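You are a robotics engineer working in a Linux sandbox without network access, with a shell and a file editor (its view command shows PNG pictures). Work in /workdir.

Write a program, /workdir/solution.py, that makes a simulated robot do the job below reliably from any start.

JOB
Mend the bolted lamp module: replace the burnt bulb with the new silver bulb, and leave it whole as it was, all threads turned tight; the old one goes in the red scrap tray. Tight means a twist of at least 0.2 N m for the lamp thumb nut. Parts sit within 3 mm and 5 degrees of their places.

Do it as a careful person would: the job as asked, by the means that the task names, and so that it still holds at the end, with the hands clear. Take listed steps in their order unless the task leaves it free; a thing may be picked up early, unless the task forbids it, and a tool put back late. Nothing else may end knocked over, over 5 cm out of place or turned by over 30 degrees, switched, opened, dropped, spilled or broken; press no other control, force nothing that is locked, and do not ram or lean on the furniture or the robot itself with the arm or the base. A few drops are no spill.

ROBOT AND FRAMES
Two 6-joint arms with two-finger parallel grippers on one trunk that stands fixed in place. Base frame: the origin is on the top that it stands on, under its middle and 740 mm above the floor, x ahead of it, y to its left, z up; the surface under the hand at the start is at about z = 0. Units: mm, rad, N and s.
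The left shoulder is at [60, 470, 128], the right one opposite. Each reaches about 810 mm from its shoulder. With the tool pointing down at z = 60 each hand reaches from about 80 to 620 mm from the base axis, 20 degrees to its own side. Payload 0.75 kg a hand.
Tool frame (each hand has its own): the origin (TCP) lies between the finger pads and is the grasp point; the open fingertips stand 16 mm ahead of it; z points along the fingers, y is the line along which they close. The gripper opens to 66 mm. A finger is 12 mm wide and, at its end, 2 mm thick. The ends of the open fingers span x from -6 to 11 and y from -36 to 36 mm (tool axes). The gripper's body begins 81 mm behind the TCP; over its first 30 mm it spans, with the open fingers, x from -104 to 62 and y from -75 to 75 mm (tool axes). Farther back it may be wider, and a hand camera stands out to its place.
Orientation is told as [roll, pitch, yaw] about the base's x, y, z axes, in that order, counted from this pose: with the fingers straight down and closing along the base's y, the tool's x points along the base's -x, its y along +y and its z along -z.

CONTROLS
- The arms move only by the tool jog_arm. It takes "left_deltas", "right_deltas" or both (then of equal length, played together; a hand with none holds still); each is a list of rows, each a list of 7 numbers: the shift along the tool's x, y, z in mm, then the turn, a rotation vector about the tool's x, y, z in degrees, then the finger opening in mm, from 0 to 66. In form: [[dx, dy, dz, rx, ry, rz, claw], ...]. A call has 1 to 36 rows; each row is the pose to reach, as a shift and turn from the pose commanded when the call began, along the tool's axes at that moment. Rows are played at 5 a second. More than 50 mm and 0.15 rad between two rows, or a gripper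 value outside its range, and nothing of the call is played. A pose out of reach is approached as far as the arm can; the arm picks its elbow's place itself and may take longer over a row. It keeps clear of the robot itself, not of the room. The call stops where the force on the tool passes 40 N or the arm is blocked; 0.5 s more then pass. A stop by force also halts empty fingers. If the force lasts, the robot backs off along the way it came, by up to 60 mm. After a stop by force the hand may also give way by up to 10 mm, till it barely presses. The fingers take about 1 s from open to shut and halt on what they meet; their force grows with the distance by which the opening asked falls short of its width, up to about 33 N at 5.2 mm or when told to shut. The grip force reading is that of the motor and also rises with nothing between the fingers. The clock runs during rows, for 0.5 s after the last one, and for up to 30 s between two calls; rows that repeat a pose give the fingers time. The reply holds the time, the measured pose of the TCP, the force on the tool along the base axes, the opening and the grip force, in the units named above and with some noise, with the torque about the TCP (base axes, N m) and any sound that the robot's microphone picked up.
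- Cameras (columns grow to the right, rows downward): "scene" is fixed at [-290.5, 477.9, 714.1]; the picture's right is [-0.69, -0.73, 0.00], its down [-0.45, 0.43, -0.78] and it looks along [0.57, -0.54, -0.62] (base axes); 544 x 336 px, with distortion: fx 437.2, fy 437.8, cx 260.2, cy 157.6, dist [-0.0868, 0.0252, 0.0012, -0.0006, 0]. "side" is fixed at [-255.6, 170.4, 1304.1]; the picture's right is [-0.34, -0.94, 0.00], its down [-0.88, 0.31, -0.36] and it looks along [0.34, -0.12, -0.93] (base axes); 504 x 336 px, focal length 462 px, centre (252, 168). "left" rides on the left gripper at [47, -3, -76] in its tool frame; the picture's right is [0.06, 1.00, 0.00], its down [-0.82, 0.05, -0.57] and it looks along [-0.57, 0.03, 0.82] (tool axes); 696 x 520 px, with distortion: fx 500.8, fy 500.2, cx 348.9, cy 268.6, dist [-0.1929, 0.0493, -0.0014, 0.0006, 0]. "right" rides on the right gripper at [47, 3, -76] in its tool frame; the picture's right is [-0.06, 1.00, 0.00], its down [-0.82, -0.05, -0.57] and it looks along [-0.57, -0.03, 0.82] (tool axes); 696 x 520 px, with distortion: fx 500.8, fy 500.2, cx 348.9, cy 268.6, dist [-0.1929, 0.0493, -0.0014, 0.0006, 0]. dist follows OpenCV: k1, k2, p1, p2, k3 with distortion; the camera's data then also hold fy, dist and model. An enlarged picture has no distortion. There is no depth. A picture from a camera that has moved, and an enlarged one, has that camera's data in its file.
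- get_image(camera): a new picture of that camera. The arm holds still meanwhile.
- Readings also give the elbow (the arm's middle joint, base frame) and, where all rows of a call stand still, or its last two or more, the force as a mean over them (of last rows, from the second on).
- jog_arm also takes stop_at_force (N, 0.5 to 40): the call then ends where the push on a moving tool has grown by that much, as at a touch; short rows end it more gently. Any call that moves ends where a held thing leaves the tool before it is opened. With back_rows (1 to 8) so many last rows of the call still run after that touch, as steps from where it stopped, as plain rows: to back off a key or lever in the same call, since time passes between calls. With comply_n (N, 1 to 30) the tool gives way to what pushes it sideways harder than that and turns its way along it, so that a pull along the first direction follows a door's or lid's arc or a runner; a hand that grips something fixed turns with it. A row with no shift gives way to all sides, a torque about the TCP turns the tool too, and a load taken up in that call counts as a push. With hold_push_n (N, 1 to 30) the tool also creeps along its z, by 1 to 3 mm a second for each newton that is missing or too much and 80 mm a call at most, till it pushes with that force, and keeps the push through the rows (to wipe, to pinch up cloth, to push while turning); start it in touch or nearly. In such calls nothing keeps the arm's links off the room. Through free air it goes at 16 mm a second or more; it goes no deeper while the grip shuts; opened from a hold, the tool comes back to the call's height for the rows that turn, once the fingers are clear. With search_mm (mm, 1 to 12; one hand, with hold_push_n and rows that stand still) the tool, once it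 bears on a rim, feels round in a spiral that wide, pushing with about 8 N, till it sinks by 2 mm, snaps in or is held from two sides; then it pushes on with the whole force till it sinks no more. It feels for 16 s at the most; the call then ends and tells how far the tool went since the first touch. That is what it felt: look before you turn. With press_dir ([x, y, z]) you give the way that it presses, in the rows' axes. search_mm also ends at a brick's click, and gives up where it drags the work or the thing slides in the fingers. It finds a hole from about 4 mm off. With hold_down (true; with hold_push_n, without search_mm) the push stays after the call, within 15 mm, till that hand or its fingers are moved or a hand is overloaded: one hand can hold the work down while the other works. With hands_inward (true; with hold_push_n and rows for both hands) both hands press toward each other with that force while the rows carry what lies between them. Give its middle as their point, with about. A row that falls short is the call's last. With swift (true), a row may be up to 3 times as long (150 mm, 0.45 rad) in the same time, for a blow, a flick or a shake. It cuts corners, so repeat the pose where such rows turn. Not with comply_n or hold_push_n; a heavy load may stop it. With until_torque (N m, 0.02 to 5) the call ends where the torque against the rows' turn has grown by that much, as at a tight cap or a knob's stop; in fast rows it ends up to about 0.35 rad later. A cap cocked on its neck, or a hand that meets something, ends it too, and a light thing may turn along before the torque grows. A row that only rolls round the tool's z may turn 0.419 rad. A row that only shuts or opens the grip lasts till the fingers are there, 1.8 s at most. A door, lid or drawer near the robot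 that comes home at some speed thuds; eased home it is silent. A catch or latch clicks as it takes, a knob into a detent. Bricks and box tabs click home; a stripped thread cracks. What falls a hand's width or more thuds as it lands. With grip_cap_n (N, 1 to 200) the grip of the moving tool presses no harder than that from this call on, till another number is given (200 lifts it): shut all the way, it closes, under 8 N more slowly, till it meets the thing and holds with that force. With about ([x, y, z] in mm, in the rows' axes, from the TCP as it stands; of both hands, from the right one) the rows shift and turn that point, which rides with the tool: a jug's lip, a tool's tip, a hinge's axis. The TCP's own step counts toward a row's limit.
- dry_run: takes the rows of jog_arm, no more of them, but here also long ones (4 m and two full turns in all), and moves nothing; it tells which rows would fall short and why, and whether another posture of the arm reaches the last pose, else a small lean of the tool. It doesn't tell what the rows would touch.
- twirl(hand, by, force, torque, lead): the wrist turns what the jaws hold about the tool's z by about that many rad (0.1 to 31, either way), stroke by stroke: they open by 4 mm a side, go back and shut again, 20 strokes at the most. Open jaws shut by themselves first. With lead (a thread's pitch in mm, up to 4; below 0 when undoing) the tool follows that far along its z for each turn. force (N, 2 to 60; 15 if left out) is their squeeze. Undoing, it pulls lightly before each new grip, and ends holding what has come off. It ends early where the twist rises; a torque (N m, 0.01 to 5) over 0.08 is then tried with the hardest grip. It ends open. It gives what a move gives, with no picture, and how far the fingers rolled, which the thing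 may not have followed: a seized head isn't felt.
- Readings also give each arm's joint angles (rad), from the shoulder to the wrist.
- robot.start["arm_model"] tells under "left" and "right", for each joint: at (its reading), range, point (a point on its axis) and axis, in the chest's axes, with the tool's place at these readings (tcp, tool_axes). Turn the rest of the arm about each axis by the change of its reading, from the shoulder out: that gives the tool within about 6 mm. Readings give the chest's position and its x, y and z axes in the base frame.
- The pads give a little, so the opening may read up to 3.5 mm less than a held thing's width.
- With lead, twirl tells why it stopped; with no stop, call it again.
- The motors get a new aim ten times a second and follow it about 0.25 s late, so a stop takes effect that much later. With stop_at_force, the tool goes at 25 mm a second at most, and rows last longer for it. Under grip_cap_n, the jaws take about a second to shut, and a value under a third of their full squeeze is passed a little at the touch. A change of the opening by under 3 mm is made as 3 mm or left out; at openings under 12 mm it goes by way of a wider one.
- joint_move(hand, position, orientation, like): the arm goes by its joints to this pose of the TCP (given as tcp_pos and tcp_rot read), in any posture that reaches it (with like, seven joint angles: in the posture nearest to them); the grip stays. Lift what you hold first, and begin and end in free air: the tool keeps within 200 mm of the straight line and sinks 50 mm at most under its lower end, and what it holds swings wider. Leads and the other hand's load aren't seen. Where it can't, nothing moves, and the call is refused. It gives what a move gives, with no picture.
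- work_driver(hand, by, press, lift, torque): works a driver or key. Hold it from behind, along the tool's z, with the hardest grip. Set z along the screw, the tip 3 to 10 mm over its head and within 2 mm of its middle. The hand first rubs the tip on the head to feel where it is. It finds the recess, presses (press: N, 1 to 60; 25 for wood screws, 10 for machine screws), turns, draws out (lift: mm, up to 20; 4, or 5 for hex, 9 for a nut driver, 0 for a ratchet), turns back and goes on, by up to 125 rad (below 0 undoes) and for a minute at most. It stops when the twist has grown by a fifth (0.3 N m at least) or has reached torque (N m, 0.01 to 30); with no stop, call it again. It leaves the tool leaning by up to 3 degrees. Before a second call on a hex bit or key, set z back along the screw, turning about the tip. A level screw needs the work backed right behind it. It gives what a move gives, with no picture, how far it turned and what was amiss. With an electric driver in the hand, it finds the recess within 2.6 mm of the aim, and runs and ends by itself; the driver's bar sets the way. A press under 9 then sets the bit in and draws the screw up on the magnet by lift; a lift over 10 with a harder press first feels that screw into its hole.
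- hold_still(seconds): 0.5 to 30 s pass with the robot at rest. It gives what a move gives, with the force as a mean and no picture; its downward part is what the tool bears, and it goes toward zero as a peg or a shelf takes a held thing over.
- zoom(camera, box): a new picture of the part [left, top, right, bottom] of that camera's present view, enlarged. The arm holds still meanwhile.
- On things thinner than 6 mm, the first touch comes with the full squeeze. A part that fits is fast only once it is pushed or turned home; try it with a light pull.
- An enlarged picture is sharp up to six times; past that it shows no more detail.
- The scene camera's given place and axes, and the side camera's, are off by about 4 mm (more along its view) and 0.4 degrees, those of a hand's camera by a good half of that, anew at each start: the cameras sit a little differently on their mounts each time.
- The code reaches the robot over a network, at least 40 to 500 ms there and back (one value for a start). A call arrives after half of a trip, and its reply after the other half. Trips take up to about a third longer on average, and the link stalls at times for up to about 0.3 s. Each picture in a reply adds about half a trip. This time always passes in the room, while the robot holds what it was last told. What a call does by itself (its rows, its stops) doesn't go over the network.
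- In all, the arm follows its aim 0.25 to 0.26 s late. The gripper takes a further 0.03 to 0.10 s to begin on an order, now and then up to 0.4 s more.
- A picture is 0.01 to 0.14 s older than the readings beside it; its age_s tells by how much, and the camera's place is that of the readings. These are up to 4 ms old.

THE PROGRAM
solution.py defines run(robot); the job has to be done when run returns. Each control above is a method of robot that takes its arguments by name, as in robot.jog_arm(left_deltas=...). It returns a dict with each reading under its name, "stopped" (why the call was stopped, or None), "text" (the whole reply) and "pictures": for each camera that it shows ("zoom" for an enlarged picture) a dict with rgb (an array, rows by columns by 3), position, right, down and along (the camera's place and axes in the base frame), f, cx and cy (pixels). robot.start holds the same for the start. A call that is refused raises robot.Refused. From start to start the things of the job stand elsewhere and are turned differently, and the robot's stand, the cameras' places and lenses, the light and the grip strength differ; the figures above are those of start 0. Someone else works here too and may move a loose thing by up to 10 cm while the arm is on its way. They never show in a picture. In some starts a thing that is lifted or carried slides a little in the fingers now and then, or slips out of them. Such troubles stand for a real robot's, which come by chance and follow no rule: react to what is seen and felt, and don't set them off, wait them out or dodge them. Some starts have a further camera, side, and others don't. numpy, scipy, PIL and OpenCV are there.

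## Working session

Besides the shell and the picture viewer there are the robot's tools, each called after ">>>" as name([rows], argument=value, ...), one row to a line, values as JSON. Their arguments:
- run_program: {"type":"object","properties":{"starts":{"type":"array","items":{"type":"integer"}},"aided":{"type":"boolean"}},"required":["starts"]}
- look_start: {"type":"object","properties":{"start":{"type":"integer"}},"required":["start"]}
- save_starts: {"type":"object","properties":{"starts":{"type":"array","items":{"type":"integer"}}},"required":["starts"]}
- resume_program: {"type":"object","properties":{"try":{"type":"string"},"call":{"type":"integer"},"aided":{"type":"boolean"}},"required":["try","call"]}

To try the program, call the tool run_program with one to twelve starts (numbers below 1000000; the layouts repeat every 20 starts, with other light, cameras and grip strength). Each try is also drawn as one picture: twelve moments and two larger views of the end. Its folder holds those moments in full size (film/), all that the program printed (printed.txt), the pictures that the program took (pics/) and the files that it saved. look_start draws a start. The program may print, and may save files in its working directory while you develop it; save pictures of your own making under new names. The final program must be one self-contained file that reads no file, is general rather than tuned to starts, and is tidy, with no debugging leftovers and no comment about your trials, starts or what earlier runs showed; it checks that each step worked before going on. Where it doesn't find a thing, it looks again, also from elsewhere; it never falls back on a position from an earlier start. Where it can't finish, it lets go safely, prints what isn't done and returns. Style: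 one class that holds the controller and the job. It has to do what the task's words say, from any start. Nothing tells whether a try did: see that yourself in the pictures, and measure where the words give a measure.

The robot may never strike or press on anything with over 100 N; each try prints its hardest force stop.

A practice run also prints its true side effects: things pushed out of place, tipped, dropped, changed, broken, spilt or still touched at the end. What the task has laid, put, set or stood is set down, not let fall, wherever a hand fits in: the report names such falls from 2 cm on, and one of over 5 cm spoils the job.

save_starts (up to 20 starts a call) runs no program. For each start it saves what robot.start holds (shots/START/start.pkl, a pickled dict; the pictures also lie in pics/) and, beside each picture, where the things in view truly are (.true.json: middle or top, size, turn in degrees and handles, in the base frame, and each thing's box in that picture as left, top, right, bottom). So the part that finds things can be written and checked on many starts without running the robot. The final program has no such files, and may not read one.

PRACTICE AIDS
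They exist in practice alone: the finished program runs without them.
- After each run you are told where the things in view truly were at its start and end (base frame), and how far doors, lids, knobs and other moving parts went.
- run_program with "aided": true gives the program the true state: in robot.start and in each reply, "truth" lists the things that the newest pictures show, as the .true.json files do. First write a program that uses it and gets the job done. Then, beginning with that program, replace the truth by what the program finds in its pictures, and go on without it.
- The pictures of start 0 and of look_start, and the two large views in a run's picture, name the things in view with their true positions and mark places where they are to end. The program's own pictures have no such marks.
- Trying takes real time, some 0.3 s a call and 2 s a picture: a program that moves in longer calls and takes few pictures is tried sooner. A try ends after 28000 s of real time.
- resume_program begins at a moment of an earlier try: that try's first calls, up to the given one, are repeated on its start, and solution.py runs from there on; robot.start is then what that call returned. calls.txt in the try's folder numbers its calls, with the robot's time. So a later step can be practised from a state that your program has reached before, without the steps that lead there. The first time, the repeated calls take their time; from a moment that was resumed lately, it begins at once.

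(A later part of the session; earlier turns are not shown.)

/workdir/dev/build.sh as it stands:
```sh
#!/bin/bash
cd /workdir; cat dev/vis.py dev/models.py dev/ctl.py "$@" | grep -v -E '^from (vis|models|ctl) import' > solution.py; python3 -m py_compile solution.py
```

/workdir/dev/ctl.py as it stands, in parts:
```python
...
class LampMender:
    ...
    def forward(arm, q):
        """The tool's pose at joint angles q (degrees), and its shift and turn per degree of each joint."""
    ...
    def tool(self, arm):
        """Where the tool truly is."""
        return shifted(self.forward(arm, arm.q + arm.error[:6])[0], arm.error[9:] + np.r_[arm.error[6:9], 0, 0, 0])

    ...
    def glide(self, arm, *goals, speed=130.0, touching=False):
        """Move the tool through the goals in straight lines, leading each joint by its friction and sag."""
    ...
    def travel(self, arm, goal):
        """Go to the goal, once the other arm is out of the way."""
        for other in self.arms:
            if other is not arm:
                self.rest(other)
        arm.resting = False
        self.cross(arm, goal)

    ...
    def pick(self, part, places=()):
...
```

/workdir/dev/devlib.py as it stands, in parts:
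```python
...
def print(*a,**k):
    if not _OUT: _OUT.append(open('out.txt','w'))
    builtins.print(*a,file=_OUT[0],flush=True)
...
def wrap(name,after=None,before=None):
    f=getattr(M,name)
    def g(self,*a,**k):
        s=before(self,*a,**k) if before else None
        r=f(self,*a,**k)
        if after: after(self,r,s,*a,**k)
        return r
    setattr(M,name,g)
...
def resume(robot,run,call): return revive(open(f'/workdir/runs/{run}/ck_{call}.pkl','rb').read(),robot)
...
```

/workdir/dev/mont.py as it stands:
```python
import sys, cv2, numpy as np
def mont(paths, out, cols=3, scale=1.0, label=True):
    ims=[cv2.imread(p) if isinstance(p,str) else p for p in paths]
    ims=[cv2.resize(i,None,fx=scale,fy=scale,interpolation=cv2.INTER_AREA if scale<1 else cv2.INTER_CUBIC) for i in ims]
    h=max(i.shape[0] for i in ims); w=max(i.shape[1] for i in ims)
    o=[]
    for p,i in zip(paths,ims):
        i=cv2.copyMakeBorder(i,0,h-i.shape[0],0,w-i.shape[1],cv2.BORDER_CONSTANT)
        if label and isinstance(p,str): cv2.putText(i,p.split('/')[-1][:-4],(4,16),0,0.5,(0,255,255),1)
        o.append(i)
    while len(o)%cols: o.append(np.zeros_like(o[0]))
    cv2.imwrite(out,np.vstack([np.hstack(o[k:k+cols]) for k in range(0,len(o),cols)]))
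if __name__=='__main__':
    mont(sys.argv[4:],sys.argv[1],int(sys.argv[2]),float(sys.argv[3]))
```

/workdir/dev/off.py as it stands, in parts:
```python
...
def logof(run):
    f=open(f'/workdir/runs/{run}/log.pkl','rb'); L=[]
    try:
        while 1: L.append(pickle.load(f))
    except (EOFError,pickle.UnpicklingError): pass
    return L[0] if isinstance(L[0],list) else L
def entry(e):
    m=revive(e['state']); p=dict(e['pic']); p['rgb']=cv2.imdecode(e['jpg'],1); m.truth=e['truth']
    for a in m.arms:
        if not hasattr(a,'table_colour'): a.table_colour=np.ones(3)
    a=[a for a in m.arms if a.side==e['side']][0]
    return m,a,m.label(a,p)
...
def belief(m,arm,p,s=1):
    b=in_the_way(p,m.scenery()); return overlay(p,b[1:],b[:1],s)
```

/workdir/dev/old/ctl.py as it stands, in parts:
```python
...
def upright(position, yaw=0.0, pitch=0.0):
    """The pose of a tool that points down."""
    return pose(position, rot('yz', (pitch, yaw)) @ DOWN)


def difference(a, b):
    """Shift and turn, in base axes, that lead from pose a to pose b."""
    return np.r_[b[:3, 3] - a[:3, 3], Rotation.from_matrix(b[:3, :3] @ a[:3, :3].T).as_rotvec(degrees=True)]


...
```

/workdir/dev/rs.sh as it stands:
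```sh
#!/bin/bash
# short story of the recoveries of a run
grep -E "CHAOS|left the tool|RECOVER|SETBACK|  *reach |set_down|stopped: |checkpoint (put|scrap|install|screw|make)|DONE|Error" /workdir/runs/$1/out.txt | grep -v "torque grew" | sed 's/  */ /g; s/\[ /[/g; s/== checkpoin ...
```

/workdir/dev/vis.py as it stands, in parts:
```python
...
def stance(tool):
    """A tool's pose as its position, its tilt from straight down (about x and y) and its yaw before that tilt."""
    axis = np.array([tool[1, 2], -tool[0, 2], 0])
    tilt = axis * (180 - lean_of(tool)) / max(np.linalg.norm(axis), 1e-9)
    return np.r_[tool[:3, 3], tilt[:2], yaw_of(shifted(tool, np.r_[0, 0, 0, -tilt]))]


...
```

```bash
cd /workdir; for s in 303 308 312 313 319; do echo "#### $s $(grep -c CHAOS runs/031_start$s/out.txt) drops $(grep MEM runs/031_start$s/out.txt)"; W=90 dev/rs.sh 031_start$s | grep -v -E '^(put_aside|install|scrap)' | sed 's/ SETBACK the//; s/RECOVER.*call/R/' | tr '\n' '|' | sed 's/| *CHAOS/\nCHAOS/g'; echo; done
```

```text
#### 303 4 drops MEM 350 MB cpu 811
 CHAOS drop thumb nut [251 -172 98 ]| thumb nut MISSING|R 179 t 389| reach right thumb nut [251 -125 25 0 -0 15 ] pitch 0| call 190 stopped: stopped in row 8 (right hand): the held thing left the tool; the comman| thumb nut MISSING|R 191 t 416| reach right thumb nut [294 -150 19 22 11 -63] pitch 65| set_down [144 -144 0] lean 8 [138 -145 22 15 -53 16]
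CHAOS drop spacer sleeve [190 30 93]| spacer sleeve MISSING|R 244 t 538| reach left spacer sleeve [232 35 65 0 -0 30 ] pitch 0| set_down [144 24 0] lean 0 [144 23 30 0 -0 -14]
CHAOS drop spacer sleeve [158 -33 94]| spacer sleeve MISSING|R 276 t 608| reach right spacer sleeve [199 -31 37 0 -0 15 ] pitch 0| set_down [144 -36 0] lean 0 [144 -35 31 0 -0 15 ]| call 302 stopped: stopped in row 8 (right hand): the held thing left the tool; the comman| bulb clamp MISSING|R 303 t 667| reach right bulb clamp [251 -6 47 0 -0 -91] pitch 0| set_down [132 -240 0] lean 0 [132 -239 20 0 0 90]
CHAOS drop new bulb [178 66 91 ]| new bulb MISSING|R 364 t 952| reach left new bulb [80 123 17 -20 -49 -22] pitch 55| new bulb MISSING|R 390 t 1080| reach left new bulb [80 124 17 -21 -49 -23 ] pitch 55| new bulb MISSING|R 417 t 1223| reach left new bulb [80 124 17 -21 -49 -23] pitch 55| new bulb MISSING|R 454 t 1442| reach left new bulb [88 120 18 -1 -3 -23] pitch 105| set_down [192 276 25] lean 90 [148 287 32 3 12 -14]| new bulb MISSING|R 486 t 1587| reach left new bulb [126 293 17 -14 -52 -15] pitch 55| set_down [192 276 0] lean 0 [202 273 54 13 53 -14]| reach left new bulb [190 277 55 -4 -6 -30 ] pitch 8|
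#### 308 5 drops MEM 341 MB cpu 742
 CHAOS drop thumb nut [128 235 99]| thumb nut MISSING|R 174 t 413| reach left thumb nut [148 200 25 0 -0 -15 ] pitch 0| set_down [132 228 0] lean 0 [132 227 24 0 -0 -14]
CHAOS drop spacer sleeve [135 34 94]| spacer sleeve MISSING|R 226 t 536| reach left spacer sleeve [178 36 63 0 -0 -30 ] pitch 0| set_down [108 36 0] lean 0 [108 35 33 -0 -0 -15]
CHAOS drop spacer sleeve [272 223 96]| spacer sleeve MISSING|R 259 t 612| reach left spacer sleeve [180 217 18 -15 -22 -35] pitch 65| set_down [264 216 2] lean 16 [263 219 33 -47 -8 101]
CHAOS drop bulb clamp [247 9 103]| bulb clamp MISSING|R 295 t 716| reach SHOVE bulb clamp [295 28 13 ]| bulb clamp cannot be gripped where it lies|R 307 t 841| reach right bulb clamp [296 -47 14 43 10 -78] pitch 135| set_down [300 -72 47] lean 64 [300 -73 56 69 17 104]| bulb clamp MISSING|R 329 t 958| reach right bulb clamp [301 -82 20 0 -0 104] pitch 0| set_down [288 -48 0] lean 0 [288 -47 20 -0 0 -0 ]
CHAOS drop new bulb [203 94 99]| new bulb MISSING|R 382 t 1196| reach left new bulb [205 114 46 -50 7 81] pitch 55| set_down [408 -84 0] lean 0 [399 -82 54 -7 -53 -8]| reach right new bulb [405 -86 54 8 -13 30 ] pitch 16|
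#### 312 5 drops MEM 339 MB cpu 605
 CHAOS drop thumb nut [203 323 99]| thumb nut MISSING|R 95 t 227| reach left thumb nut [203 284 25 0 -0 -15 ] pitch 0| set_down [204 300 0] lean 0 [201 300 25 -0 -0 -15 ]
CHAOS drop thumb nut [177 36 103]| thumb nut MISSING|R 182 t 412| reach right thumb nut [39 -76 20 7 4 -58] pitch 100| thumb nut MISSING|R 197 t 457| reach right thumb nut [35 -76 24 3 -15 120] pitch 85| thumb nut MISSING|R 214 t 499| reach right thumb nut [39 -77 20 18 12 -56] pitch 110| thumb nut MISSING|R 236 t 547| reach right thumb nut [42 -74 24 0 17 -59] pitch 100| set_down [168 0 12] lean 90 [152 -2 25 -1 9 10]| thumb nut MISSING|R 260 t 612| reach left thumb nut [145 1 20 2 -14 10] pitch 75| set_down [168 0 12] lean 90 [149 6 20 -4 -14 -19]| thumb nut MISSING|R 282 t 673| reach left thumb nut [149 6 20 -4 -13 -19] pitch 75| set_down [168 0 12] lean 90 [149 4 20 -3 -14 -14]| thumb nut MISSING|R 300 t 714| reach left thumb nut [149 4 20 -3 -13 -15] pitch 75| set_down [168 0 12] lean 90 [149 4 21 -3 -14 -14]| thumb nut MISSING|R 322 t 762| reach left thumb nut [150 5 20 -3 -13 -14 ] pitch 75| set_down [168 0 12] lean 90 [150 4 20 -3 -14 -14]| thumb nut MISSING|R 340 t 803| reach left thumb nut [150 4 20 -3 -13 -14] pitch 75| set_down [168 0 12] lean 90 [148 5 21 -3 -14 -15]| thumb nut MISSING|R 360 t 848| reach left thumb nut [149 3 20 -3 -13 -14] pitch 75| set_down [168 0 12] lean 90 [149 4 22 -3 -14 -15]| thumb nut MISSING|R 378 t 888| reach left thumb nut [149 3 20 -3 -13 -14] pitch 75| set_down [168 0 12] lean 90 [149 4 22 -3 -14 -14 ]| thumb nut MISSING|R 396 t 930| reach left thumb nut [150 6 20 -3 -13 -14 ] pitch 75| call 406 stopped: stopped in row 15 (left hand): the held thing left the tool; the comman| thumb nut MISSING|R 407 t 959| reach right thumb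 nut [105 -38 13 -17 41 23] pitch 135| set_down [168 0 12] lean 90 [175 5 20 26 -36 36]| thumb nut MISSING|R 430 t 1017| reach left thumb nut [183 10 20 -11 15 36] pitch 70| set_down [168 0 1] lean 16 [166 1 23 -34 -42 -39]| thumb nut MISSING|R 452 t 1080| reach left thumb nut [166 4 25 0 -0 -15 ] pitch 0| set_down [156 0 0] lean 0 [155 0 25 -0 -0 -15]
CHAOS drop spacer sleeve [219 -6 104]| spacer sleeve MISSING|R 519 t 1217| reach left spacer sleeve [234 16 18 0 -20 2] pitch 110| set_down [276 336 2] lean 16 [277 340 32 -51 10 77]
CHAOS drop burnt bulb [162 0 118]| burnt bulb MISSING|R 569 t 1332| reach right burnt bulb [146 38 55 0 -0 15 ] pitch 0| set_down [236 -139 4 ] lean 0 [236 -139 58 -0 -0 14]| new bulb MISSING|R 593 t 1395| reach left new bulb [290 394 55 0 -0 -15 ] pitch 0
CHAOS drop bulb clamp [154 16 94]| bulb clamp MISSING|R 630 t 1474| reach right bulb clamp [130 -12 39 17 -0 89] pitch 0| set_down [120 -72 0] lean 0 [119 -71 26 0 -0 89]| reach left bulb clamp [119 -70 20 0 -0 -90] pitch 0| call 761 stopped: stopped in row 9 (left hand): the held thing left the tool; the command| heat shield MISSING|R 762 t 1837| reach left heat shield [109 143 18 0 -0 -90] pitch 0| thumb nut MISSING|R 806 t 2007| reach left thumb nut [123 19 20 -29 -13 -66] pitch 55| thumb nut MISSING|R 821 t 2037| reach left thumb nut [122 4 20 -3 -8 -20] pitch 80| set_down [168 0 12] lean 90 [149 2 22 -1 -10 -7]| thumb nut MISSING|R 843 t 2087| reach left thumb nut [149 2 20 -2 -19 -7] pitch 70| set_down [168 0 12] lean 90 [149 8 20 -8 -18 -24]| thumb nut MISSING|R 861 t 2128| reach left thumb nut [148 8 18 -20 -43 -24] pitch 40| set_down [168 -12 1] lean 16 [175 -5 19 -20 21 40]| reach left thumb nut [171 -8 25 0 -0 -15 ] pitch 0|DONE 2236 915|
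#### 313 5 drops MEM 336 MB cpu 908
 CHAOS drop thumb nut [107 243 98]| thumb nut MISSING|R 96 t 240| reach left thumb nut [106 317 14 6 44 -8 ] pitch 135| set_down [288 288 12] lean 90 [295 286 16 -4 -45 -6]| thumb nut MISSING|R 116 t 288| reach left thumb nut [313 284 18 4 43 -6] pitch 45| set_down [108 216 0] lean 0 [101 218 23 -16 -41 -21]
CHAOS drop thumb nut [185 20 101]| thumb nut MISSING|R 201 t 477| reach left thumb nut [190 87 15 -14 31 24] pitch 145| set_down [216 312 12] lean 90 [220 313 17 19 -51 20]| thumb nut MISSING|R 219 t 524| reach left thumb nut [239 317 18 -15 40 20] pitch 45| set_down [216 72 0] lean 0 [217 78 22 -44 7 -99]
CHAOS drop heat shield [186 122 94]| heat shield MISSING|R 253 t 612| reach left heat shield [200 86 25 -7 0 -94] pitch 8| heat shield has moved| reach left heat shield [154 87 30 7 8 -94] pitch 8| set_down [312 252 0] lean 0 [314 227 24 -0 7 -0]
CHAOS drop spacer sleeve [190 12 106]| spacer sleeve MISSING|R 310 t 844| reach right spacer sleeve [195 -39 18 -1 -20 -5] pitch 110| spacer sleeve MISSING|R 325 t 900| reach right spacer sleeve [211 -110 18 -0 -32 -1 ] pitch 55| set_down [216 0 1] lean 8 [217 -7 32 45 10 -76]
CHAOS drop bulb clamp [171 207 101]| bulb clamp MISSING|R 420 t 1115| reach SHOVE bulb clamp [60 91 32]| bulb clamp cannot be gripped where it lies|R 432 t 1239| reach left bulb clamp [160 217 19 -29 -31 -42] pitch 130| set_down [336 372 50] lean 72 [336 370 56 50 29 -60 ]| bulb clamp MISSING|R 455 t 1413| reach left bulb clamp [355 338 20 0 -0 -59] pitch 0| spacer sleeve MISSING|R 529 t 1649| reach left spacer sleeve [181 307 18 -35 28 71] pitch 40| spacer sleeve has moved| reach left spacer sleeve [166 280 18 26 -12 -116] pitch 120| set_down [168 300 0] lean 0 [157 298 29 9 -58 8]| reach left spacer sleeve [168 298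 32 0 -0 -15 ] pitch 0| thumb nut has moved| reach left thumb nut [233 69 25 0 -0 45 ] pitch 0| call 662 stopped: stopped in row 10 (left hand): the held thing left the tool; the comman| thumb nut MISSING|R 663 t 1914| reach left thumb nut [246 6 19 8 -33 14] pitch 145| set_down [264 300 22] lean 180 [256 301 18 -7 -34 -11 ]| thumb nut MISSING|R 683 t 1965| reach left thumb nut [272 297 13 13 42 -17] pitch 135| set_down [264 300 12] lean 90 [273 300 21 1 -45 1]| thumb nut MISSING|R 705 t 2025| reach left thumb nut [287 301 19 -0 43 0 ] pitch 45| set_down [264 300 0] lean 0 [256 299 20 1 -53 1]| thumb nut does not go into its place| reach left thumb nut [262 299 25 0 -0 -15 ] pitch 0| call 853 stopped: stopped in row 15 (left hand): the held thing left the tool; the comman| thumb nut MISSING|R 854 t 2304| reach left thumb nut [340 490 18 -51 8 -99] pitch 10|DONE 2380 890|
#### 319 5 drops MEM 334 MB cpu 551
 CHAOS drop thumb nut [175 13 94]| thumb nut MISSING|R 182 t 413| reach left thumb nut [218 6 25 0 -0 -15 ] pitch 0| thumb nut has moved| reach left thumb nut [215 6 25 -3 -13 -16 ] pitch 0| thumb nut has moved| reach left thumb nut [215 6 25 0 -0 0 ] pitch 0| set_down [180 12 0] lean 0 [179 12 25 -0 -0 -15]
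CHAOS drop spacer sleeve [157 47 95]| spacer sleeve MISSING|R 251 t 565| reach left spacer sleeve [221 173 16 -40 9 77] pitch 130| set_down [360 384 0] lean 0 [352 390 32 -33 -36 -41]
CHAOS drop bulb clamp [157 145 96]| bulb clamp MISSING|R 287 t 664| reach left bulb clamp [208 101 34 -15 24 -74] pitch 10| set_down [120 168 0] lean 0 [119 169 26 -10 -0 -89]| new bulb has moved| reach left new bulb [236 218 55 0 -0 -15 ] pitch 0
CHAOS drop new bulb [265 128 101 ]| new bulb MISSING|R 342 t 912| reach left new bulb [255 164 55 0 -0 -15 ] pitch 0| spacer sleeve MISSING|R 418 t 1084| reach left spacer sleeve [129 167 32 0 -0 -15 ] pitch 0
CHAOS drop heat shield [302 60 106]| heat shield MISSING|R 459 t 1175| reach left heat shield [365 167 20 -48 22 -109] pitch 125| set_down [336 336 50] lean 72 [339 331 55 37 37 -45 ]| heat shield MISSING|R 480 t 1271| reach left heat shield [363 308 18 0 -0 -45] pitch 0|
```

```bash
cd /workdir && for s in 303 312 313 319; do echo "### $s"; awk '/^ reach/{b=$0; n=0; next} /set_down|checkpoint/{b=""} b!="" && /locate|hold|touch/{b=b"\n"$0; n++} b!="" && /SETBACK.*not where/{print b; b=""}' runs/031_start$s/out.txt | sed 's/  */ /g; s/\[ /[/g' | cut -c1-165 | head -22; done
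```

```text
### 303
 reach right thumb nut [249.81 -47.16 92.7 0. -0. 15. ] pitch 0
 [18] locate thumb nut True 0.81/132 [0.07 -0.1 0.39 -0.13 0.14 -0. ] mine [249.9 -47.2 79.1] yaw -2 lean 0.2 true [250.0, -92.0, 79.0] -90.0 0
 [19] locate thumb nut True 0.69/131 [-0.04 -0.16 -0.21 -0.08 0.23 0. ] mine [249.9 -47.4 78.9] yaw -2 lean 0.4 true [250.0, -92.0, 79.0] -90.0 0
 touch [-0.25 0.74 5.17 0.3 -0.1 0.02] [4.2, 5.4, -8.7]
 touch [-0.09 0.48 5.69 0.19 0.01 -0.05] [3.7, 7.5, -5.2]
 touch [-0.25 0.67 5.05 0.34 -0.12 -0.43] [-0.5, -0.1, -10.3]
 touch [-0.68 0.07 1.61 0.34 -0.04 -0.01] [5.8, 8.0, 0.0]
 touch [0.66 1.01 1.14 0.24 -0.18 0.07] [-0.4, -1.7, -3.9]
 [20] hold 0.61/97 wide 0.61/97 [-0.11 -0.04 0.02 -0.02 0.86 0. ] mine [249.5 -48.4 108.9] yaw -2 lean 1.5 true [249.0, -93.0, 109.0] 68.0 2
 reach right thumb nut [251.76 -125.45 25. 0. -0. 15. ] pitch 0
 [23] locate thumb nut True 0.84/133 [0.04 -2.59 1.96 -5.72 0.56 -0.02] mine [251.7 -128. 10.1] yaw 0 lean 0.4 true [254.0, -173.0, 11.0] 14.0 0
 [24] locate thumb nut True 0.67/131 [-0.48 0.03 0.58 0.05 0.63 -0. ] mine [251.4 -128. 10.7] yaw 0 lean 0.4 true [254.0, -173.0, 11.0] 14.0 0
 reach left spacer sleeve [252.37 36.8 65. 0. -0. 0. ] pitch 0
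 [41] locate spacer sleeve True 0.84/99 [0.32 0.06 -0.68 0.09 0.01 0. ] mine [252.7 36.8 48.3] yaw -2 lean 0.1 true [250.0, -8.0, 49.0] -90.0 0
 [42] locate spacer sleeve True 0.82/99 [-0.22 0.04 0.52 -0.02 0. 0. ] mine [252.5 36.9 48.8] yaw -2 lean 0.1 true [250.0, -8.0, 49.0] -90.0 0
 touch [-0.42 -0.33 -1.71 0.11 0.11 0.08] [-3.2, 11.0, -4.4]
 [43] hold 0.78/108 wide 0.78/108 [0.16 0.06 -0.7 -0.04 -0.05 -0. ] mine [252.8 37.8 117.4] yaw -2 lean 0.2 true [250.0, -7.0, 118.0] -90.0 0
 reach right spacer sleeve [249.81 -47.16 65. 0. -0. 0. ] pitch 0
 [52] locate spacer sleeve True 0.89/100 [0.12 0.06 -0.42 -0.09 0.04 -0. ] mine [249.9 -47.1 48.6] yaw -2 lean 0.1 true [250.0, -92.0, 49.0] -90.0 0
 [53] locate spacer sleeve True 0.86/100 [-0.08 0.06 0.19 0.09 -0.07 -0. ] mine [249.9 -47. 48.8] yaw -2 lean 0.0 true [250.0, -92.0, 49.0] -90.0 0
 touch [-0.4 -0.91 2.24 0.1 -0.19 0.24] [4.3, 8.5, -0.4]
 [54] hold 0.83/105 wide 0.83/105 [-0.09 -0.09 0.11 0.26 0.01 -0. ] mine [250.3 -45.4 112.7] yaw -2 lean 0.2 true [249.0, -91.0, 113.0] -90.0 0
### 312
 reach left thumb nut [209.84 192.47 92.7 0. -0. -15. ] pitch 0
 [13] locate thumb nut True 0.83/132 [0.1 0.09 0.47 0.08 0.04 0. ] mine [209.9 192.6 79.2] yaw 1 lean 0.1 true [200.0, 192.0, 79.0] -90.0 0
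 [14] locate thumb nut True 0.62/132 [0.04 -0.01 -0.24 0.26 0.35 -0. ] mine [210.1 192.5 78.9] yaw 1 lean 0.5 true [200.0, 192.0, 79.0] -90.0 0
 touch [-0.24 -0.34 4.94 -0.37 -0.07 0.07] [0.4, 6.0, -19.4]
 touch [0.15 -0.42 5.26 -0.29 -0.05 -0.05] [1.0, 2.6, -18.7]
 touch [0.1 -0.32 4.85 -0.38 -0.08 -0.13] [0.5, 0.6, -18.5]
 touch [-0.18 1.12 0.17 -0.02 -0. -0.04] [3.5, -6.6, -0.1]
 touch [-0.25 1.43 0.06 -0.02 0.04 0.08] [2.3, -5.1, 0.9]
 [15] hold 0.62/96 wide 0.63/98 [0.18 -0.06 0.49 0.03 0.32 0. ] mine [210.9 189.9 109.4] yaw 1 lean 0.3 true [200.0, 190.0, 110.0] -69.0 0
 reach left thumb nut [211.38 108.49 92.7 0. -0. -15. ] pitch 0
 [26] locate thumb nut True 0.81/132 [-0.17 -0.08 0.52 -0.09 0.01 -0. ] mine [211.2 108.4 79.2] yaw 1 lean 0.1 true [200.0, 108.0, 79.0] -90.0 0
 [27] locate thumb nut True 0.67/132 [-0.24 -0.1 0.13 0.06 0.25 0. ] mine [211. 108.3 79.3] yaw 1 lean 0.3 true [200.0, 108.0, 79.0] -90.0 0
 touch [-0.02 -0.28 5.8 -0.19 -0.09 -0.2 ] [1.0, -0.8, -12.5]
 touch [0.05 -0.1 6.78 -0.01 -0.1 0.07] [0.0, 0.3, -14.2]
 touch [-0.03 -0.39 6.17 -0.19 -0.1 0.04] [-1.1, 5.6, -17.0]
 touch [0.29 -0.11 -0.21 0.1 -0.01 0.14] [0.1, -5.0, 1.0]
 touch [-0.05 -0.09 0.63 0.15 0.08 0.08] [0.4, -3.8, -0.6]
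 [28] hold 0.58/105 wide 0.59/105 [0.2 0.11 0.52 0.01 0.41 -0. ] mine [211.6 108.3 108.9] yaw 1 lean 0.7 true [200.0, 108.0, 109.0] -83.0 0
 reach right thumb nut [39.64 -76.96 20.65 7.99 4.92 -58.39] pitch 100
 [34] locate thumb nut True 0.61/141 [0.86 -3.31 -10.08 -5.73 -3.6 -2.1 ] mine [43.4 -84.1 0.5] yaw -76 lean 97.4 true [26.0, -77.0, 12.0] 30.0 90
 [35] locate thumb nut False 0.35/158 [0. 0. 0. 0. 0. 0.] mine [43.4 -84.1 0.5] yaw -76 lean 97.4 true [26.0, -77.0, 12.0] 30.0 90
 reach right thumb nut [35.38 -76.6 24.28 3.63 -15.29 120.44] pitch 85
### 313
 reach left thumb nut [110.17 94.57 92.7 0. -0. -15. ] pitch 0
 [13] locate thumb nut True 0.81/132 [-0.11 0.08 0.65 0.07 0.04 0. ] mine [110.1 94.6 79.3] yaw -1 lean 0.1 true [100.0, 92.0, 79.0] -90.0 0
 [14] locate thumb nut True 0.63/131 [0.08 0.1 -0.18 0.03 0.17 -0. ] mine [110.2 94.7 79.2] yaw -1 lean 0.2 true [100.0, 92.0, 79.0] -90.0 0
 touch [-0.25 -0.44 5.19 -0.33 -0.04 -0.13] [-1.8, 8.2, -18.5]
 touch [-0.15 -0.31 5.28 -0.4 -0. -0.16] [-1.2, 8.3, -18.8]
 touch [-0.09 -0.37 4.97 -0.4 0. -0.29] [0.2, 5.2, -16.6]
 touch [-0.02 0.22 1.81 -0.16 0.1 -0.22] [-0.7, 0.8, -3.4]
 touch [-0.31 0.41 0.15 0.12 0.16 0.08] [0.9, -3.3, -0.5]
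 [15] hold 0.58/97 wide 0.59/97 [0.65 -0.16 0.02 0.08 0.49 -0. ] mine [110.9 93.5 109.8] yaw -1 lean 0.5 true [100.0, 91.0, 110.0] -77.0 0
 reach left thumb nut [108.91 10.58 92.7 0. -0. -15. ] pitch 0
 [33] locate thumb nut True 0.78/132 [-0.16 -0.09 0.62 -0.04 0.02 0. ] mine [108.8 10.5 79.3] yaw -1 lean 0.0 true [100.0, 8.0, 79.0] -90.0 0
 [34] locate thumb nut True 0.62/131 [-0.17 -0.04 -0.1 0.2 0.42 0. ] mine [108.7 10.4 79.2] yaw -1 lean 0.5 true [100.0, 8.0, 79.0] -90.0 0
 touch [-0.09 -0.27 6.16 -0.15 0.02 -0.16] [0.0, 4.6, -13.8]
 touch [-0. -0.1 6.8 -0.09 0.01 -0.16] [-1.2, 6.3, -16.8]
 touch [-0.11 -0.45 6.28 -0.23 0.06 0.03] [-0.8, 8.5, -15.9]
 touch [-0.3 0.14 0.84 -0.1 -0.01 -0.11] [0.2, -7.2, 0.2]
 touch [-0.33 -0.3 -0.12 0.03 0.06 -0.08] [0.3, -5.1, -1.1]
 [35] hold 0.54/97 wide 0.55/97 [0.49 -0.11 0.35 -0. 0.23 0. ] mine [109.9 10. 109.8] yaw -1 lean 0.2 true [100.0, 8.0, 110.0] -78.0 0
 reach left heat shield [109.54 52.58 83. 0. -0. -90.86] pitch 0
 [53] locate heat shield True 0.80/411 [0.36 -0.23 -0.36 -0.13 0.02 0.01] mine [109.9 52.4 72.1] yaw -1 lean 0.1 true [100.0, 50.0, 73.0] -90.0 0
 [54] locate heat shield True 0.71/391 [-0.02 0.04 0.19 -0.11 -0.03 0.05] mine [109.9 52.4 72.3] yaw -1 lean 0.2 true [100.0, 50.0, 73.0] -90.0 0
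 touch [-0.77 1.49 1.68 -0.08 -0.06 0.22] [0.4, -5.7, -1.1]
### 319
 reach left thumb nut [293.17 0.39 92.7 0. -0. -15. ] pitch 0
 [18] locate thumb nut True 0.78/132 [0.09 0.07 0.21 -0.04 0.02 -0. ] mine [293.3 0.5 78.9] yaw -2 lean 0.0 true [300.0, 8.0, 79.0] -90.0 0
 [19] locate thumb nut True 0.58/132 [-0.3 -0.04 0.22 0.26 0.27 -0. ] mine [293. 0.4 79.1] yaw -2 lean 0.4 true [300.0, 8.0, 79.0] -90.0 0
 touch [0.01 -0.38 4.07 -0.2 -0.09 -0.1 ] [0.5, -3.4, -5.7]
 touch [-0.03 -0.08 3.32 -0.18 -0.12 -0.33] [-5.6, 10.8, -10.6]
 touch [0.02 -0.24 6.49 -0.1 -0.04 -0.29] [-9.6, 16.2, -17.9]
 touch [-0.08 0.01 6.76 -0.33 -0.26 -0.07] [-4.3, 7.2, -8.5]
 touch [-0.47 1.34 -1.04 0.31 0.1 -0.19] [6.4, -13.1, 5.1]
 touch [-0.84 1.42 -0.74 0.2 0.1 -0.07] [8.0, -14.3, 4.6]
 [20] hold 0.52/99 wide 0.52/99 [0.65 -0.08 -0.4 -0.07 -0.41 0. ] mine [295.5 -3.2 111.2] yaw -2 lean 0.2 true [302.0, 5.0, 111.0] 69.0 1
 reach left spacer sleeve [293.17 0.39 65. 0. -0. -0. ] pitch 0
 [43] locate spacer sleeve True 0.88/99 [0.18 0.05 -0.56 -0.17 -0. -0. ] mine [293.4 0.5 48.4] yaw -2 lean 0.2 true [300.0, 8.0, 49.0] -90.0 0
 [44] locate spacer sleeve True 0.83/99 [-0.37 0.06 0.67 0.1 0.07 0. ] mine [293. 0.5 49.1] yaw -2 lean 0.1 true [300.0, 8.0, 49.0] -90.0 0
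 touch [-0.83 0.46 -0.92 -0.02 0.17 -0.18] [-1.4, 4.3, -1.8]
 [45] hold 0.79/111 wide 0.79/111 [-0.3 0.02 0.2 0.07 -0.04 -0. ] mine [294.2 0.1 115.7] yaw -2 lean 0.2 true [301.0, 8.0, 116.0] -90.0 0
 reach left bulb clamp [294.72 42.36 50. 0. -0. -92.12] pitch 0
 [56] locate bulb clamp True 0.74/312 [0. -0.32 -1.12 -0.28 0.04 -0.02] mine [294.7 42.1 37.4] yaw -2 lean 0.3 true [300.0, 50.0, 39.0] -90.0 0
 [57] locate bulb clamp True 0.56/312 [-0.09 0.25 0.74 0.05 0.11 -0.13] mine [294.7 42.3 38.1] yaw -2 lean 0.3 true [300.0, 50.0, 39.0] -90.0 0
 touch [-0.46 -0.13 1.92 0.03 -0.15 -0.35] [4.6, -9.4, 0.7]
 [58] hold 0.61/377 wide 0.61/377 [-0.15 0. -0.5 -0.3 -0.1 -0.09] mine [295.7 42.2 106.4] yaw -2 lean 0.5 true [301.0, 50.0, 107.0] -90.0 0
 reach left spacer sleeve [193.09 156.37 32. 0. -0. -15. ] pitch 0
 [104] locate spacer sleeve False 0.01/169 [0. 0. 0. 0. 0. 0.] mine [193.1 156.3 15.1] yaw -15 lean 0.1 true [300.0, 7.0, 49.0] -51.0 180
```

```bash
cd /workdir && cat > dev/miss.sh <<'E'
#!/bin/bash
# the grips that missed
for d in /workdir/runs/$1*; do echo "### ${d##*/}"; awk '/^ reach/{b=$0; next} /set_down|checkpoint|CHAOS|left the tool|\] hold/{b=""} b!="" && /locate/{b=b"\n"$0} b!="" && /SETBACK/{print b; if(/moved/)print "   moved"; b=""}' $d/out.txt | sed 's/  */ /g; s/\[ /[/g; s/locate [a-z]* [a-z]* //; s/\(\.[0-9]\)[0-9]\([] ]\)/\1\2/g' | cut -c1-150; done
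E
chmod +x dev/miss.sh; dev/miss.sh 031_start3
```

```text
### 031_start303
 reach left new bulb [80.2 123.8 17.7 -20.9 -49.5 -22.9] pitch 55
 [92] True 0.62/278 [-0.1 -0.0 1. 0.2 0.5 -0.1] mine [105.6 113.1 16.5] yaw -112 lean 108.2 true [102.0, 64.0, 17.0] -111.0 108
 [93] True 0.64/277 [0.2 -0.2 0.0 -0.0 -0.0 0.1] mine [105.8 112.8 16.5] yaw -112 lean 108.3 true [102.0, 64.0, 17.0] -111.0 108
 reach left new bulb [80.3 124.1 17.7 -21.2 -49.5 -23.2 ] pitch 55
 [101] True 0.63/277 [0.0 -0.4 0.6 0.3 0.5 0.2] mine [105.7 112.8 16.6] yaw -23 lean 108.3 true [102.0, 64.0, 17.0] -111.0 108
 [102] True 0.64/271 [-0.1 -0.0 0.1 -0.1 -0.0 0.0] mine [105.5 112.7 16.7] yaw -23 lean 108.3 true [102.0, 64.0, 17.0] -111.0 108
 reach left new bulb [80.0 124.5 17.7 -21.1 -49.3 -23.2] pitch 55
 [115] True 0.63/278 [0.1 -0.8 1. 0.3 0.3 0.3] mine [105.5 112.7 16.4] yaw -113 lean 108.3 true [102.0, 64.0, 17.0] -111.0 108
 [116] True 0.63/277 [-0.3 0.2 0.0 0.1 -0.0 0.0] mine [105.2 112.9 16.5] yaw -113 lean 108.3 true [102.0, 64.0, 17.0] -111.0 108
### 031_start308
 reach SHOVE bulb clamp [295.3 28.5 13.2 ]
### 031_start312
 reach right thumb nut [39.6 -76.9 20.6 7.9 4.9 -58.3] pitch 100
 [34] True 0.61/141 [0.8 -3.3 -10.0 -5.7 -3.6 -2.1 ] mine [43.4 -84.1 0.5] yaw -76 lean 97.4 true [26.0, -77.0, 12.0] 30.0 90
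 [35] False 0.35/158 [0. 0. 0. 0. 0. 0.] mine [43.4 -84.1 0.5] yaw -76 lean 97.4 true [26.0, -77.0, 12.0] 30.0 90
 reach right thumb nut [35.3 -76.6 24.2 3.6 -15.2 120.4] pitch 85
 [39] True 0.72/126 [0.0 1.5 1.9 0.9 0.5 1.4 ] mine [41.5 -79.5 12.8] yaw -53 lean 88.7 true [26.0, -77.0, 12.0] 30.0 90
 [40] True 0.69/49 [0.1 0.3 -0.7 1.3 0.8 0.6] mine [41.5 -79.3 12.3] yaw -48 lean 87.1 true [26.0, -77.0, 12.0] 30.0 90
 reach right thumb nut [39.2 -77.1 20.3 18.6 12.3 -56.4] pitch 110
 [50] False 0.85/18 [0. 0. 0. 0. 0. 0.] mine [40.9 -79.6 11.4] yaw -49 lean 87.6 true [26.0, -77.0, 12.0] 30.0 90
 reach left new bulb [202.8 401.6 54.6 8. 13.8 -30. ] pitch 16
 [177] False 0.04/192 [0. 0. 0. 0. 0. 0.] 
 reach left thumb nut [156.1 1.3 25. 0. -0. -15. ] pitch 0
 [238] False 0.22/119 [0. 0. 0. 0. 0. 0.] mine [156.2 1.4 10.3] yaw 0 lean 0.0 true [114.0, 11.0, 12.0] 23.0 90
 reach left thumb nut [123.7 19.6 20.4 -29.7 -13.0 -66.3] pitch 55
 [241] True 0.79/146 [0. -0.2 -1.1 -2.8 -1.2 0.1] mine [127.8 9.9 11.7] yaw -68 lean 90.6 true [114.0, 11.0, 12.0] 23.0 90
 [242] True 0.67/131 [-0.3 0.5 0.6 0.0 0.0 0.0] mine [127.4 10.5 12.3] yaw -68 lean 90.6 true [114.0, 11.0, 12.0] 23.0 90
### 031_start313
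 reach left heat shield [200.9 86.9 25.4 -7.9 0.5 -94.0] pitch 8
 [60] True 0.77/357 [0.0 -0.4 0.2 -0.5 0.9 -0.1] mine [177.1 87.2 11.1] yaw -4 lean 8.9 true [167.0, 86.0, 12.0] -93.0 9
 moved
 reach right spacer sleeve [195.9 -39.9 18.8 -1.8 -20.4 -5.2] pitch 110
 [81] True 0.70/169 [2.5 -0.8 -3.3 -0.0 -0.6 0.9] mine [210.7 -41.6 4.1] yaw -4 lean 88.8 true [200.0, -43.0, 7.0] 86.0 90
 [82] False 0.02/169 [0. 0. 0. 0. 0. 0.] mine [210.7 -41.6 4.1] yaw -4 lean 88.8 true [219.0, -112.0, 7.0] 89.0 90
 reach SHOVE bulb clamp [60.5 91. 32.5]
 reach left spacer sleeve [156.0 262.9 32.4 0. -0. -15. ] pitch 0
 [149] False 0.12/168 [0. 0. 0. 0. 0. 0.] mine [156. 263. 16.5] yaw -15 lean 0.1 true [159.0, 291.0, 7.0] 155.0 90
 reach left spacer sleeve [181.8 307.1 18.5 -35. 28.9 71.6] pitch 40
 [152] True 0.82/170 [-0.6 -0.6 4.0 -6.1 3.0 -0.0] mine [172.4 292.8 5.8] yaw 65 lean 90.5 true [159.0, 291.0, 7.0] 155.0 90
 moved
 reach left thumb nut [217.8 71.4 25. 0. -0. -45. ] pitch 0
 [179] True 0.83/133 [15.4 -2.0 0.7 -0.1 -0.0 0. ] mine [233.2 69.3 11.7] yaw -75 lean 0.1 true [224.0, 68.0, 11.0] 100.0 0
 moved
### 031_start319
 reach left thumb nut [218.7 6.1 25. 0. -0. -15. ] pitch 0
 [23] True 0.79/110 [2.7 -0.8 -0.9 -1.7 -5.4 -0.0] mine [218.9 6. 7.3] yaw -0 lean 13.6 true [222.0, 12.0, 11.0] -1.0 0
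 moved
 reach left thumb nut [215.7 6.9 25.9 -3.8 -13.0 -16.2 ] pitch 0
 [24] True 0.84/135 [-6.1 1.5 3.3 3.5 13.0 -0.0] mine [215.3 6.9 10.9] yaw 0 lean 0.3 true [222.0, 12.0, 11.0] -1.0 0
 moved
 reach left new bulb [246.4 215.7 55. 0. -0. -30. ] pitch 0
 [75] True 0.70/246 [-9.6 2.7 -0.2 -0.0 -0.1 -0.4] mine [236.7 218.5 27.8] yaw 43 lean 0.2 true [235.0, 224.0, 28.0] -135.0 0
 moved
 reach left spacer sleeve [193.0 156.3 32. 0. -0. -15. ] pitch 0
 [104] False 0.01/169 [0. 0. 0. 0. 0. 0.] mine [193.1 156.3 15.1] yaw -15 lean 0.1 true [300.0, 7.0, 49.0] -51.0 180
```

```bash
cd /workdir && cat > dev/t15.py <<'E'
from off import *
L=logof('031_start303'); ims=[]
for i in (93,102):
    m,a,p=entry(L[i]); ims.append(belief(m,a,p)); part=m.new_bulb
    print(L[i]['call'],stance(m.tool(a)),a.q,a.gap)
mont(ims,'/workdir/view/m.png',2,1)
E
python3 dev/t15.py; awk '$1>=370 && $1<=392' runs/031_start303/calls.txt | tr '\n' ';'; grep -n -A4 '\[93\] locate' runs/031_start303/out.txt | cut -c1-150; ls runs/031_start303/film
```

```text
383 [ 58.54 133.64  32.75 -20.69 -48.8  -23.48] [115.5   22.55 117.62 -66.09  64.66 131.61] 35.6
410 [ 58.02 133.74  33.93 -20.38 -48.99 -23.18] [115.59  22.51 117.39 -65.73  65.12 131.4 ] 36.0
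370 997.3 s jog_arm;371 997.4 s get_image;372 1015.7 s jog_arm;373 1015.8 s get_image;374 1028.4 s jog_arm;375 1028.5 s get_image;376 1042.9 s jog_arm;377 1047.6 s jog_arm;378 1047.7 s get_image;379 1060.3 s jog_arm;380 1065.6 s jog_arm;381 1065.7 s get_image;382 1068.1 s jog_arm;383 1068.3 s get_image;384 1070.0 s jog_arm;385 1071.3 s jog_arm;386 1072.7 s jog_arm;387 1074.5 s jog_arm;388 1076.2 s jog_arm;389 1077.8 s jog_arm;390 1080.3 s jog_arm;391 1085.3 s jog_arm;392 1085.5 s get_image;327:  [93] locate new bulb True 0.64/277 [ 0.26 -0.27  0.02 -0.04 -0.06  0.12] mine [105.8 112.8  16.5] yaw -112 lean 108.3 true [102.0, 64.0, 17.0] -
328-   !! SETBACK the new bulb is not where it should be
329-== checkpoint RECOVER new bulb call 390 t 1080.3
330-  [94] module 0.70/269 [ 0.05  0.08 -0.13 -0.01 -0.09  0.09]
331-  [94] sightings 6.5s [[103.0, 115.0, 21.0], [138.0, -20.0, 52.0]] [130. 103.  24.] lean 109; [248.  56.  40.] lean 142; TRUE  [102.0, 64.0, 17.0]
00_0s.png
01_70s.png
02_114s.png
03_181s.png
04_291s.png
05_456s.png
06_637s.png
07_952s.png
08_1209s.png
09_1504s.png
10_1761s.png
11_2070s.png
```

View /workdir/view/m.png

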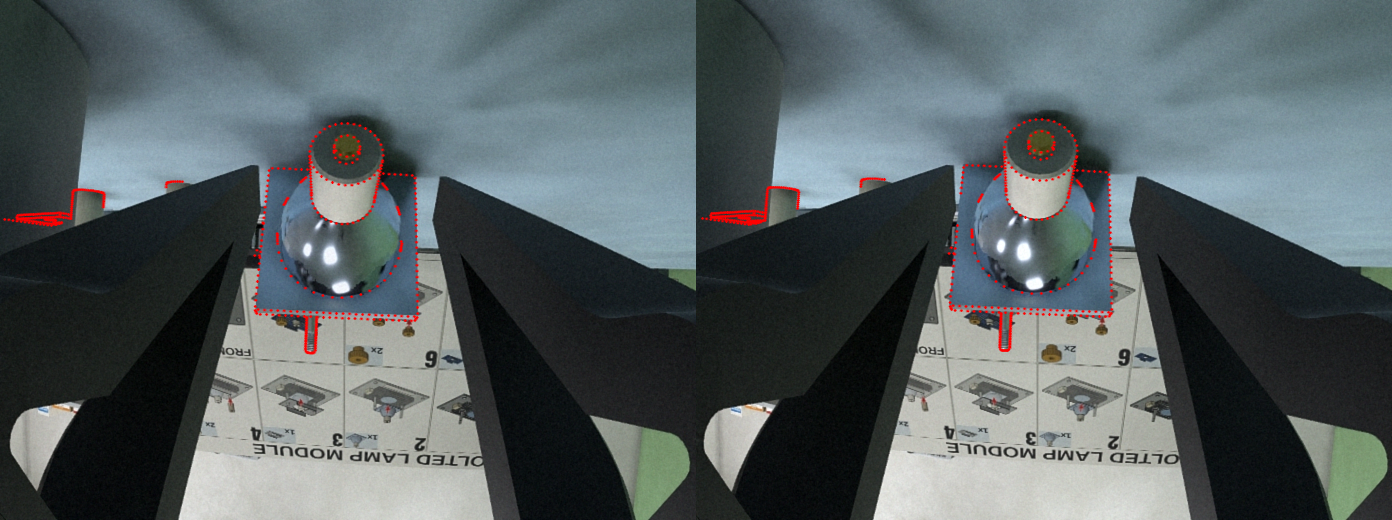

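```bash
cd /workdir && grep -n "checkpoint" runs/031_start303/out.txt | sed -n '16,24p'; cat > dev/e23.py <<'E'
wrap('call',lambda m,r,s,name,**k: name=='jog_arm' and print('   TEXT',m.ncalls,[l for l in r['text'].split('\n') if not l.startswith(('left_','right_','chest','time'))],list(r) if m.ncalls==382 else ''))
wrap('glide',lambda m,r,s,arm,*g,**k: print('   miss',difference(m.tool(arm),g[-1]),'aim-read',difference(m.forward(arm,arm.q)[0],arm.aim)))
@guarded
def run(robot):
    m=resume(robot,'031_start303',378); part=m.new_bulb
    try: m.pick(part)
    except Setback: pass
    a=m.arms[0]
    m.travel(a,upright((200,200,200))); m.glide(a,upright((220,200,200)))
E
cp dev/ctl.py dev/old/ctl_031.py; dev/build.sh dev/devlib.py dev/e23.py
```

```text
248:== checkpoint put_aside bulb clamp call 315 t 821.5
267:== checkpoint scrap burnt bulb call 334 t 892.9
286:== checkpoint install new bulb call 350 t 925.5
296:== checkpoint insert call 360 t 944.9
300:== checkpoint RECOVER new bulb call 364 t 952.0
321:== checkpoint install new bulb call 378 t 1047.6
329:== checkpoint RECOVER new bulb call 390 t 1080.3
350:== checkpoint install new bulb call 406 t 1182.3
358:== checkpoint RECOVER new bulb call 417 t 1223.4
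```

>>> resume_program(try="031_start303", call=378, aided=true)

```text
start 303: the program ran to its end; ended at 1079 s after 14 calls; force stops 0; side effects: none; picture: runs/032_start303/film.png
truly, at the start (base frame, mm): new silver bulb middle [128.0, 69.0, 28.0], turned -150.0 degrees; bulb clamp middle [250.0, -50.0, 39.0], turned -90.0 degrees; heat shield middle [250.0, -50.0, 72.0], turned -90.0 degrees; spacer sleeve middle [250.0, -92.0, 49.0], turned -90.0 degrees; lamp thumb nut middle [250.0, -8.0, 79.0], turned -90.0 degrees; lamp thumb nut middle [250.0, -92.0, 79.0], turned -90.0 degrees; burnt bulb middle [250.0, -50.0, 52.0], turned -90.0 degrees; red scrap tray top [270.0, -340.0, 4.0], turned -90.0 degrees; red scrap tray middle [270.0, -340.0, 18.0], turned -90.0 degrees; lamp module leaflet middle [508.0, -76.0, 133.0], turned -106.0 degrees
truly, at the end (base frame, mm): new silver bulb middle [102.0, 64.0, 17.0], turned -111.0 degrees; bulb clamp middle [138.0, -289.0, 9.0], turned 91.0 degrees; heat shield middle [256.0, -203.0, 8.0], turned -178.0 degrees; spacer sleeve middle [142.0, -24.0, 16.0], turned -139.0 degrees; spacer sleeve middle [143.0, -84.0, 16.0], turned -86.0 degrees; lamp thumb nut middle [246.0, 99.0, 11.0], turned -35.0 degrees; lamp thumb nut middle [146.0, -190.0, 11.0], turned -50.0 degrees; burnt bulb middle [269.0, -342.0, 32.0], turned -90.0 degrees; red scrap tray top [270.0, -340.0, 4.0], turned -90.0 degrees; red scrap tray middle [270.0, -340.0, 18.0], turned -90.0 degrees; lamp module leaflet middle [508.0, -76.0, 133.0], turned -106.0 degrees
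```

```bash
cd /workdir; sed 's/  */ /g' runs/032_start303/out.txt | cut -c1-420
```

```text
 plan 0.4s left
 reach left new bulb [ 80.25 123.84 17.71 -20.94 -49.55 -22.91] pitch 55
 TEXT 379 ["right joints allow a turn about the tool's z of: [2.793, -3.142]"] 
 miss [-0.91 -0.44 1.22 0.2 -0.38 -0.31] aim-read [-0.61 -0.39 4.34 0.22 -1. -0.12]
 TEXT 380 ["left joints allow a turn about the tool's z of: [5.236, -0.698]"] 
 miss [-0.36 0.13 1.06 0.1 -0.18 -0.18] aim-read [-1.83 -2.15 7.52 -1. 0.5 -0.14]
 [0] module 0.70/68 [-0.95 -1.02 0.73 -0.12 -0.4 -0.13]
 [0] locate new bulb True 0.65/278 [ 0.15 -0.23 0.95 0.21 0.53 -0.15] mine [105.8 112.9 16.5] yaw -113 lean 108.2 true [102.0, 64.0, 17.0] -111.0 108
 TEXT 382 ["left hand out of reach, approached as far as the arm can: row 5 (row 5: the arm would meet the robot's body; short by 17.0 mm and 0.017 rad)", "left joints allow a turn about the tool's z of: [0.524, -0.698]"] ['stopped', 'text', 'time', 'left_tcp_pos', 'left_tcp_rot', 'left_contact_force', 'left_ft_torque', 'left_finger_gap', 'left_grasp_force', 'left_joint angles', 'left_elbow', 'left hand out of reach,
 miss [ 21.06 -10.08 -13.72 -0.47 -0.07 0.05] aim-read [ 11.33 -12.45 1.85 -2.22 -0.04 -0.77]
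 [1] module 0.66/44 [-0.22 -0.1 0.2 -0.02 -0.1 -0.01]
 [1] locate new bulb True 0.63/271 [-0.36 -0.04 0.16 -0.04 -0.1 0.07] mine [105.5 112.9 16.6] yaw -113 lean 108.3 true [102.0, 64.0, 17.0] -111.0 108
 TEXT 384 ["left hand out of reach, approached as far as the arm can: row 3 (row 3: the arm would meet the robot's body; short by 8.0 mm and 0.0 rad)", "left joints allow a turn about the tool's z of: [0.524, -0.698]"] 
 miss [ 25.55 -16.75 -11.91 -1.73 -0.79 -0.12] aim-read [ 13.33 -13.42 0.67 -2.22 0.15 -0.15]
 TEXT 385 ["left hand out of reach, approached as far as the arm can: row 4 (row 4: the arm would meet the robot's body; short by 10.0 mm and 0.017 rad)", "left joints allow a turn about the tool's z of: [0.349, 0.0]"] 
 miss [ 28.93 -17.78 -12.31 -2.12 -1.08 -0.3 ] aim-read [ 15.5 -13.59 0.14 -2.37 -0.06 -0.27]
 TEXT 386 ["left hand out of reach, approached as far as the arm can: row 4 (row 4: the arm would meet the robot's body; short by 9.0 mm and 0.0 rad)", "left joints allow a turn about the tool's z of: [0.175, 0.0]"] 
 miss [ 32.26 -17.97 -13.31 -1.75 -1.37 0.05] aim-read [ 17.48 -13.72 -0.43 -2.15 -0.24 -0.05]
 TEXT 387 ["left hand out of reach, approached as far as the arm can: row 5 (row 5: the arm would meet the robot's body; short by 8.0 mm and 0.017 rad)", "left joints allow a turn about the tool's z of: [0.0, 0.0]"] 
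 miss [ 26.29 -14.04 -5.04 -2.12 -1.23 -0.11] aim-read [ 14.34 -16.96 8.61 -2.96 -1.41 -1.91]
 TEXT 388 ["left joints allow a turn about the tool's z of: [0.524, -0.698]"] 
 TEXT 389 ["left joints allow a turn about the tool's z of: [0.0, 0.0]"] 
 TEXT 390 ["left joints allow a turn about the tool's z of: [5.236, -0.698]"] 
 miss [ 13.55 -14.22 6.51 -2.83 -1.44 -1.88] aim-read [ 6.48 -10.3 10.42 -2.62 -0.1 -1.15]
 !! SETBACK the new bulb is not where it should be
 TEXT 391 ["left joints allow a turn about the tool's z of: [4.189, -1.745]"] 
 miss [ 7.27 -9.19 2.68 -1.33 -0.8 -1.19] aim-read [ 4.44 -5.56 9.06 -1.95 -0.87 -0.71]
 TEXT 392 ["left joints allow a turn about the tool's z of: [4.189, -1.92]"] 
 miss [ 3.74 -5.57 1.66 -0.83 -0.13 -0.62] aim-read [ 2.26 -3.38 8.83 -1.69 -0.62 -0.38]
MEM 190 MB cpu 2
```

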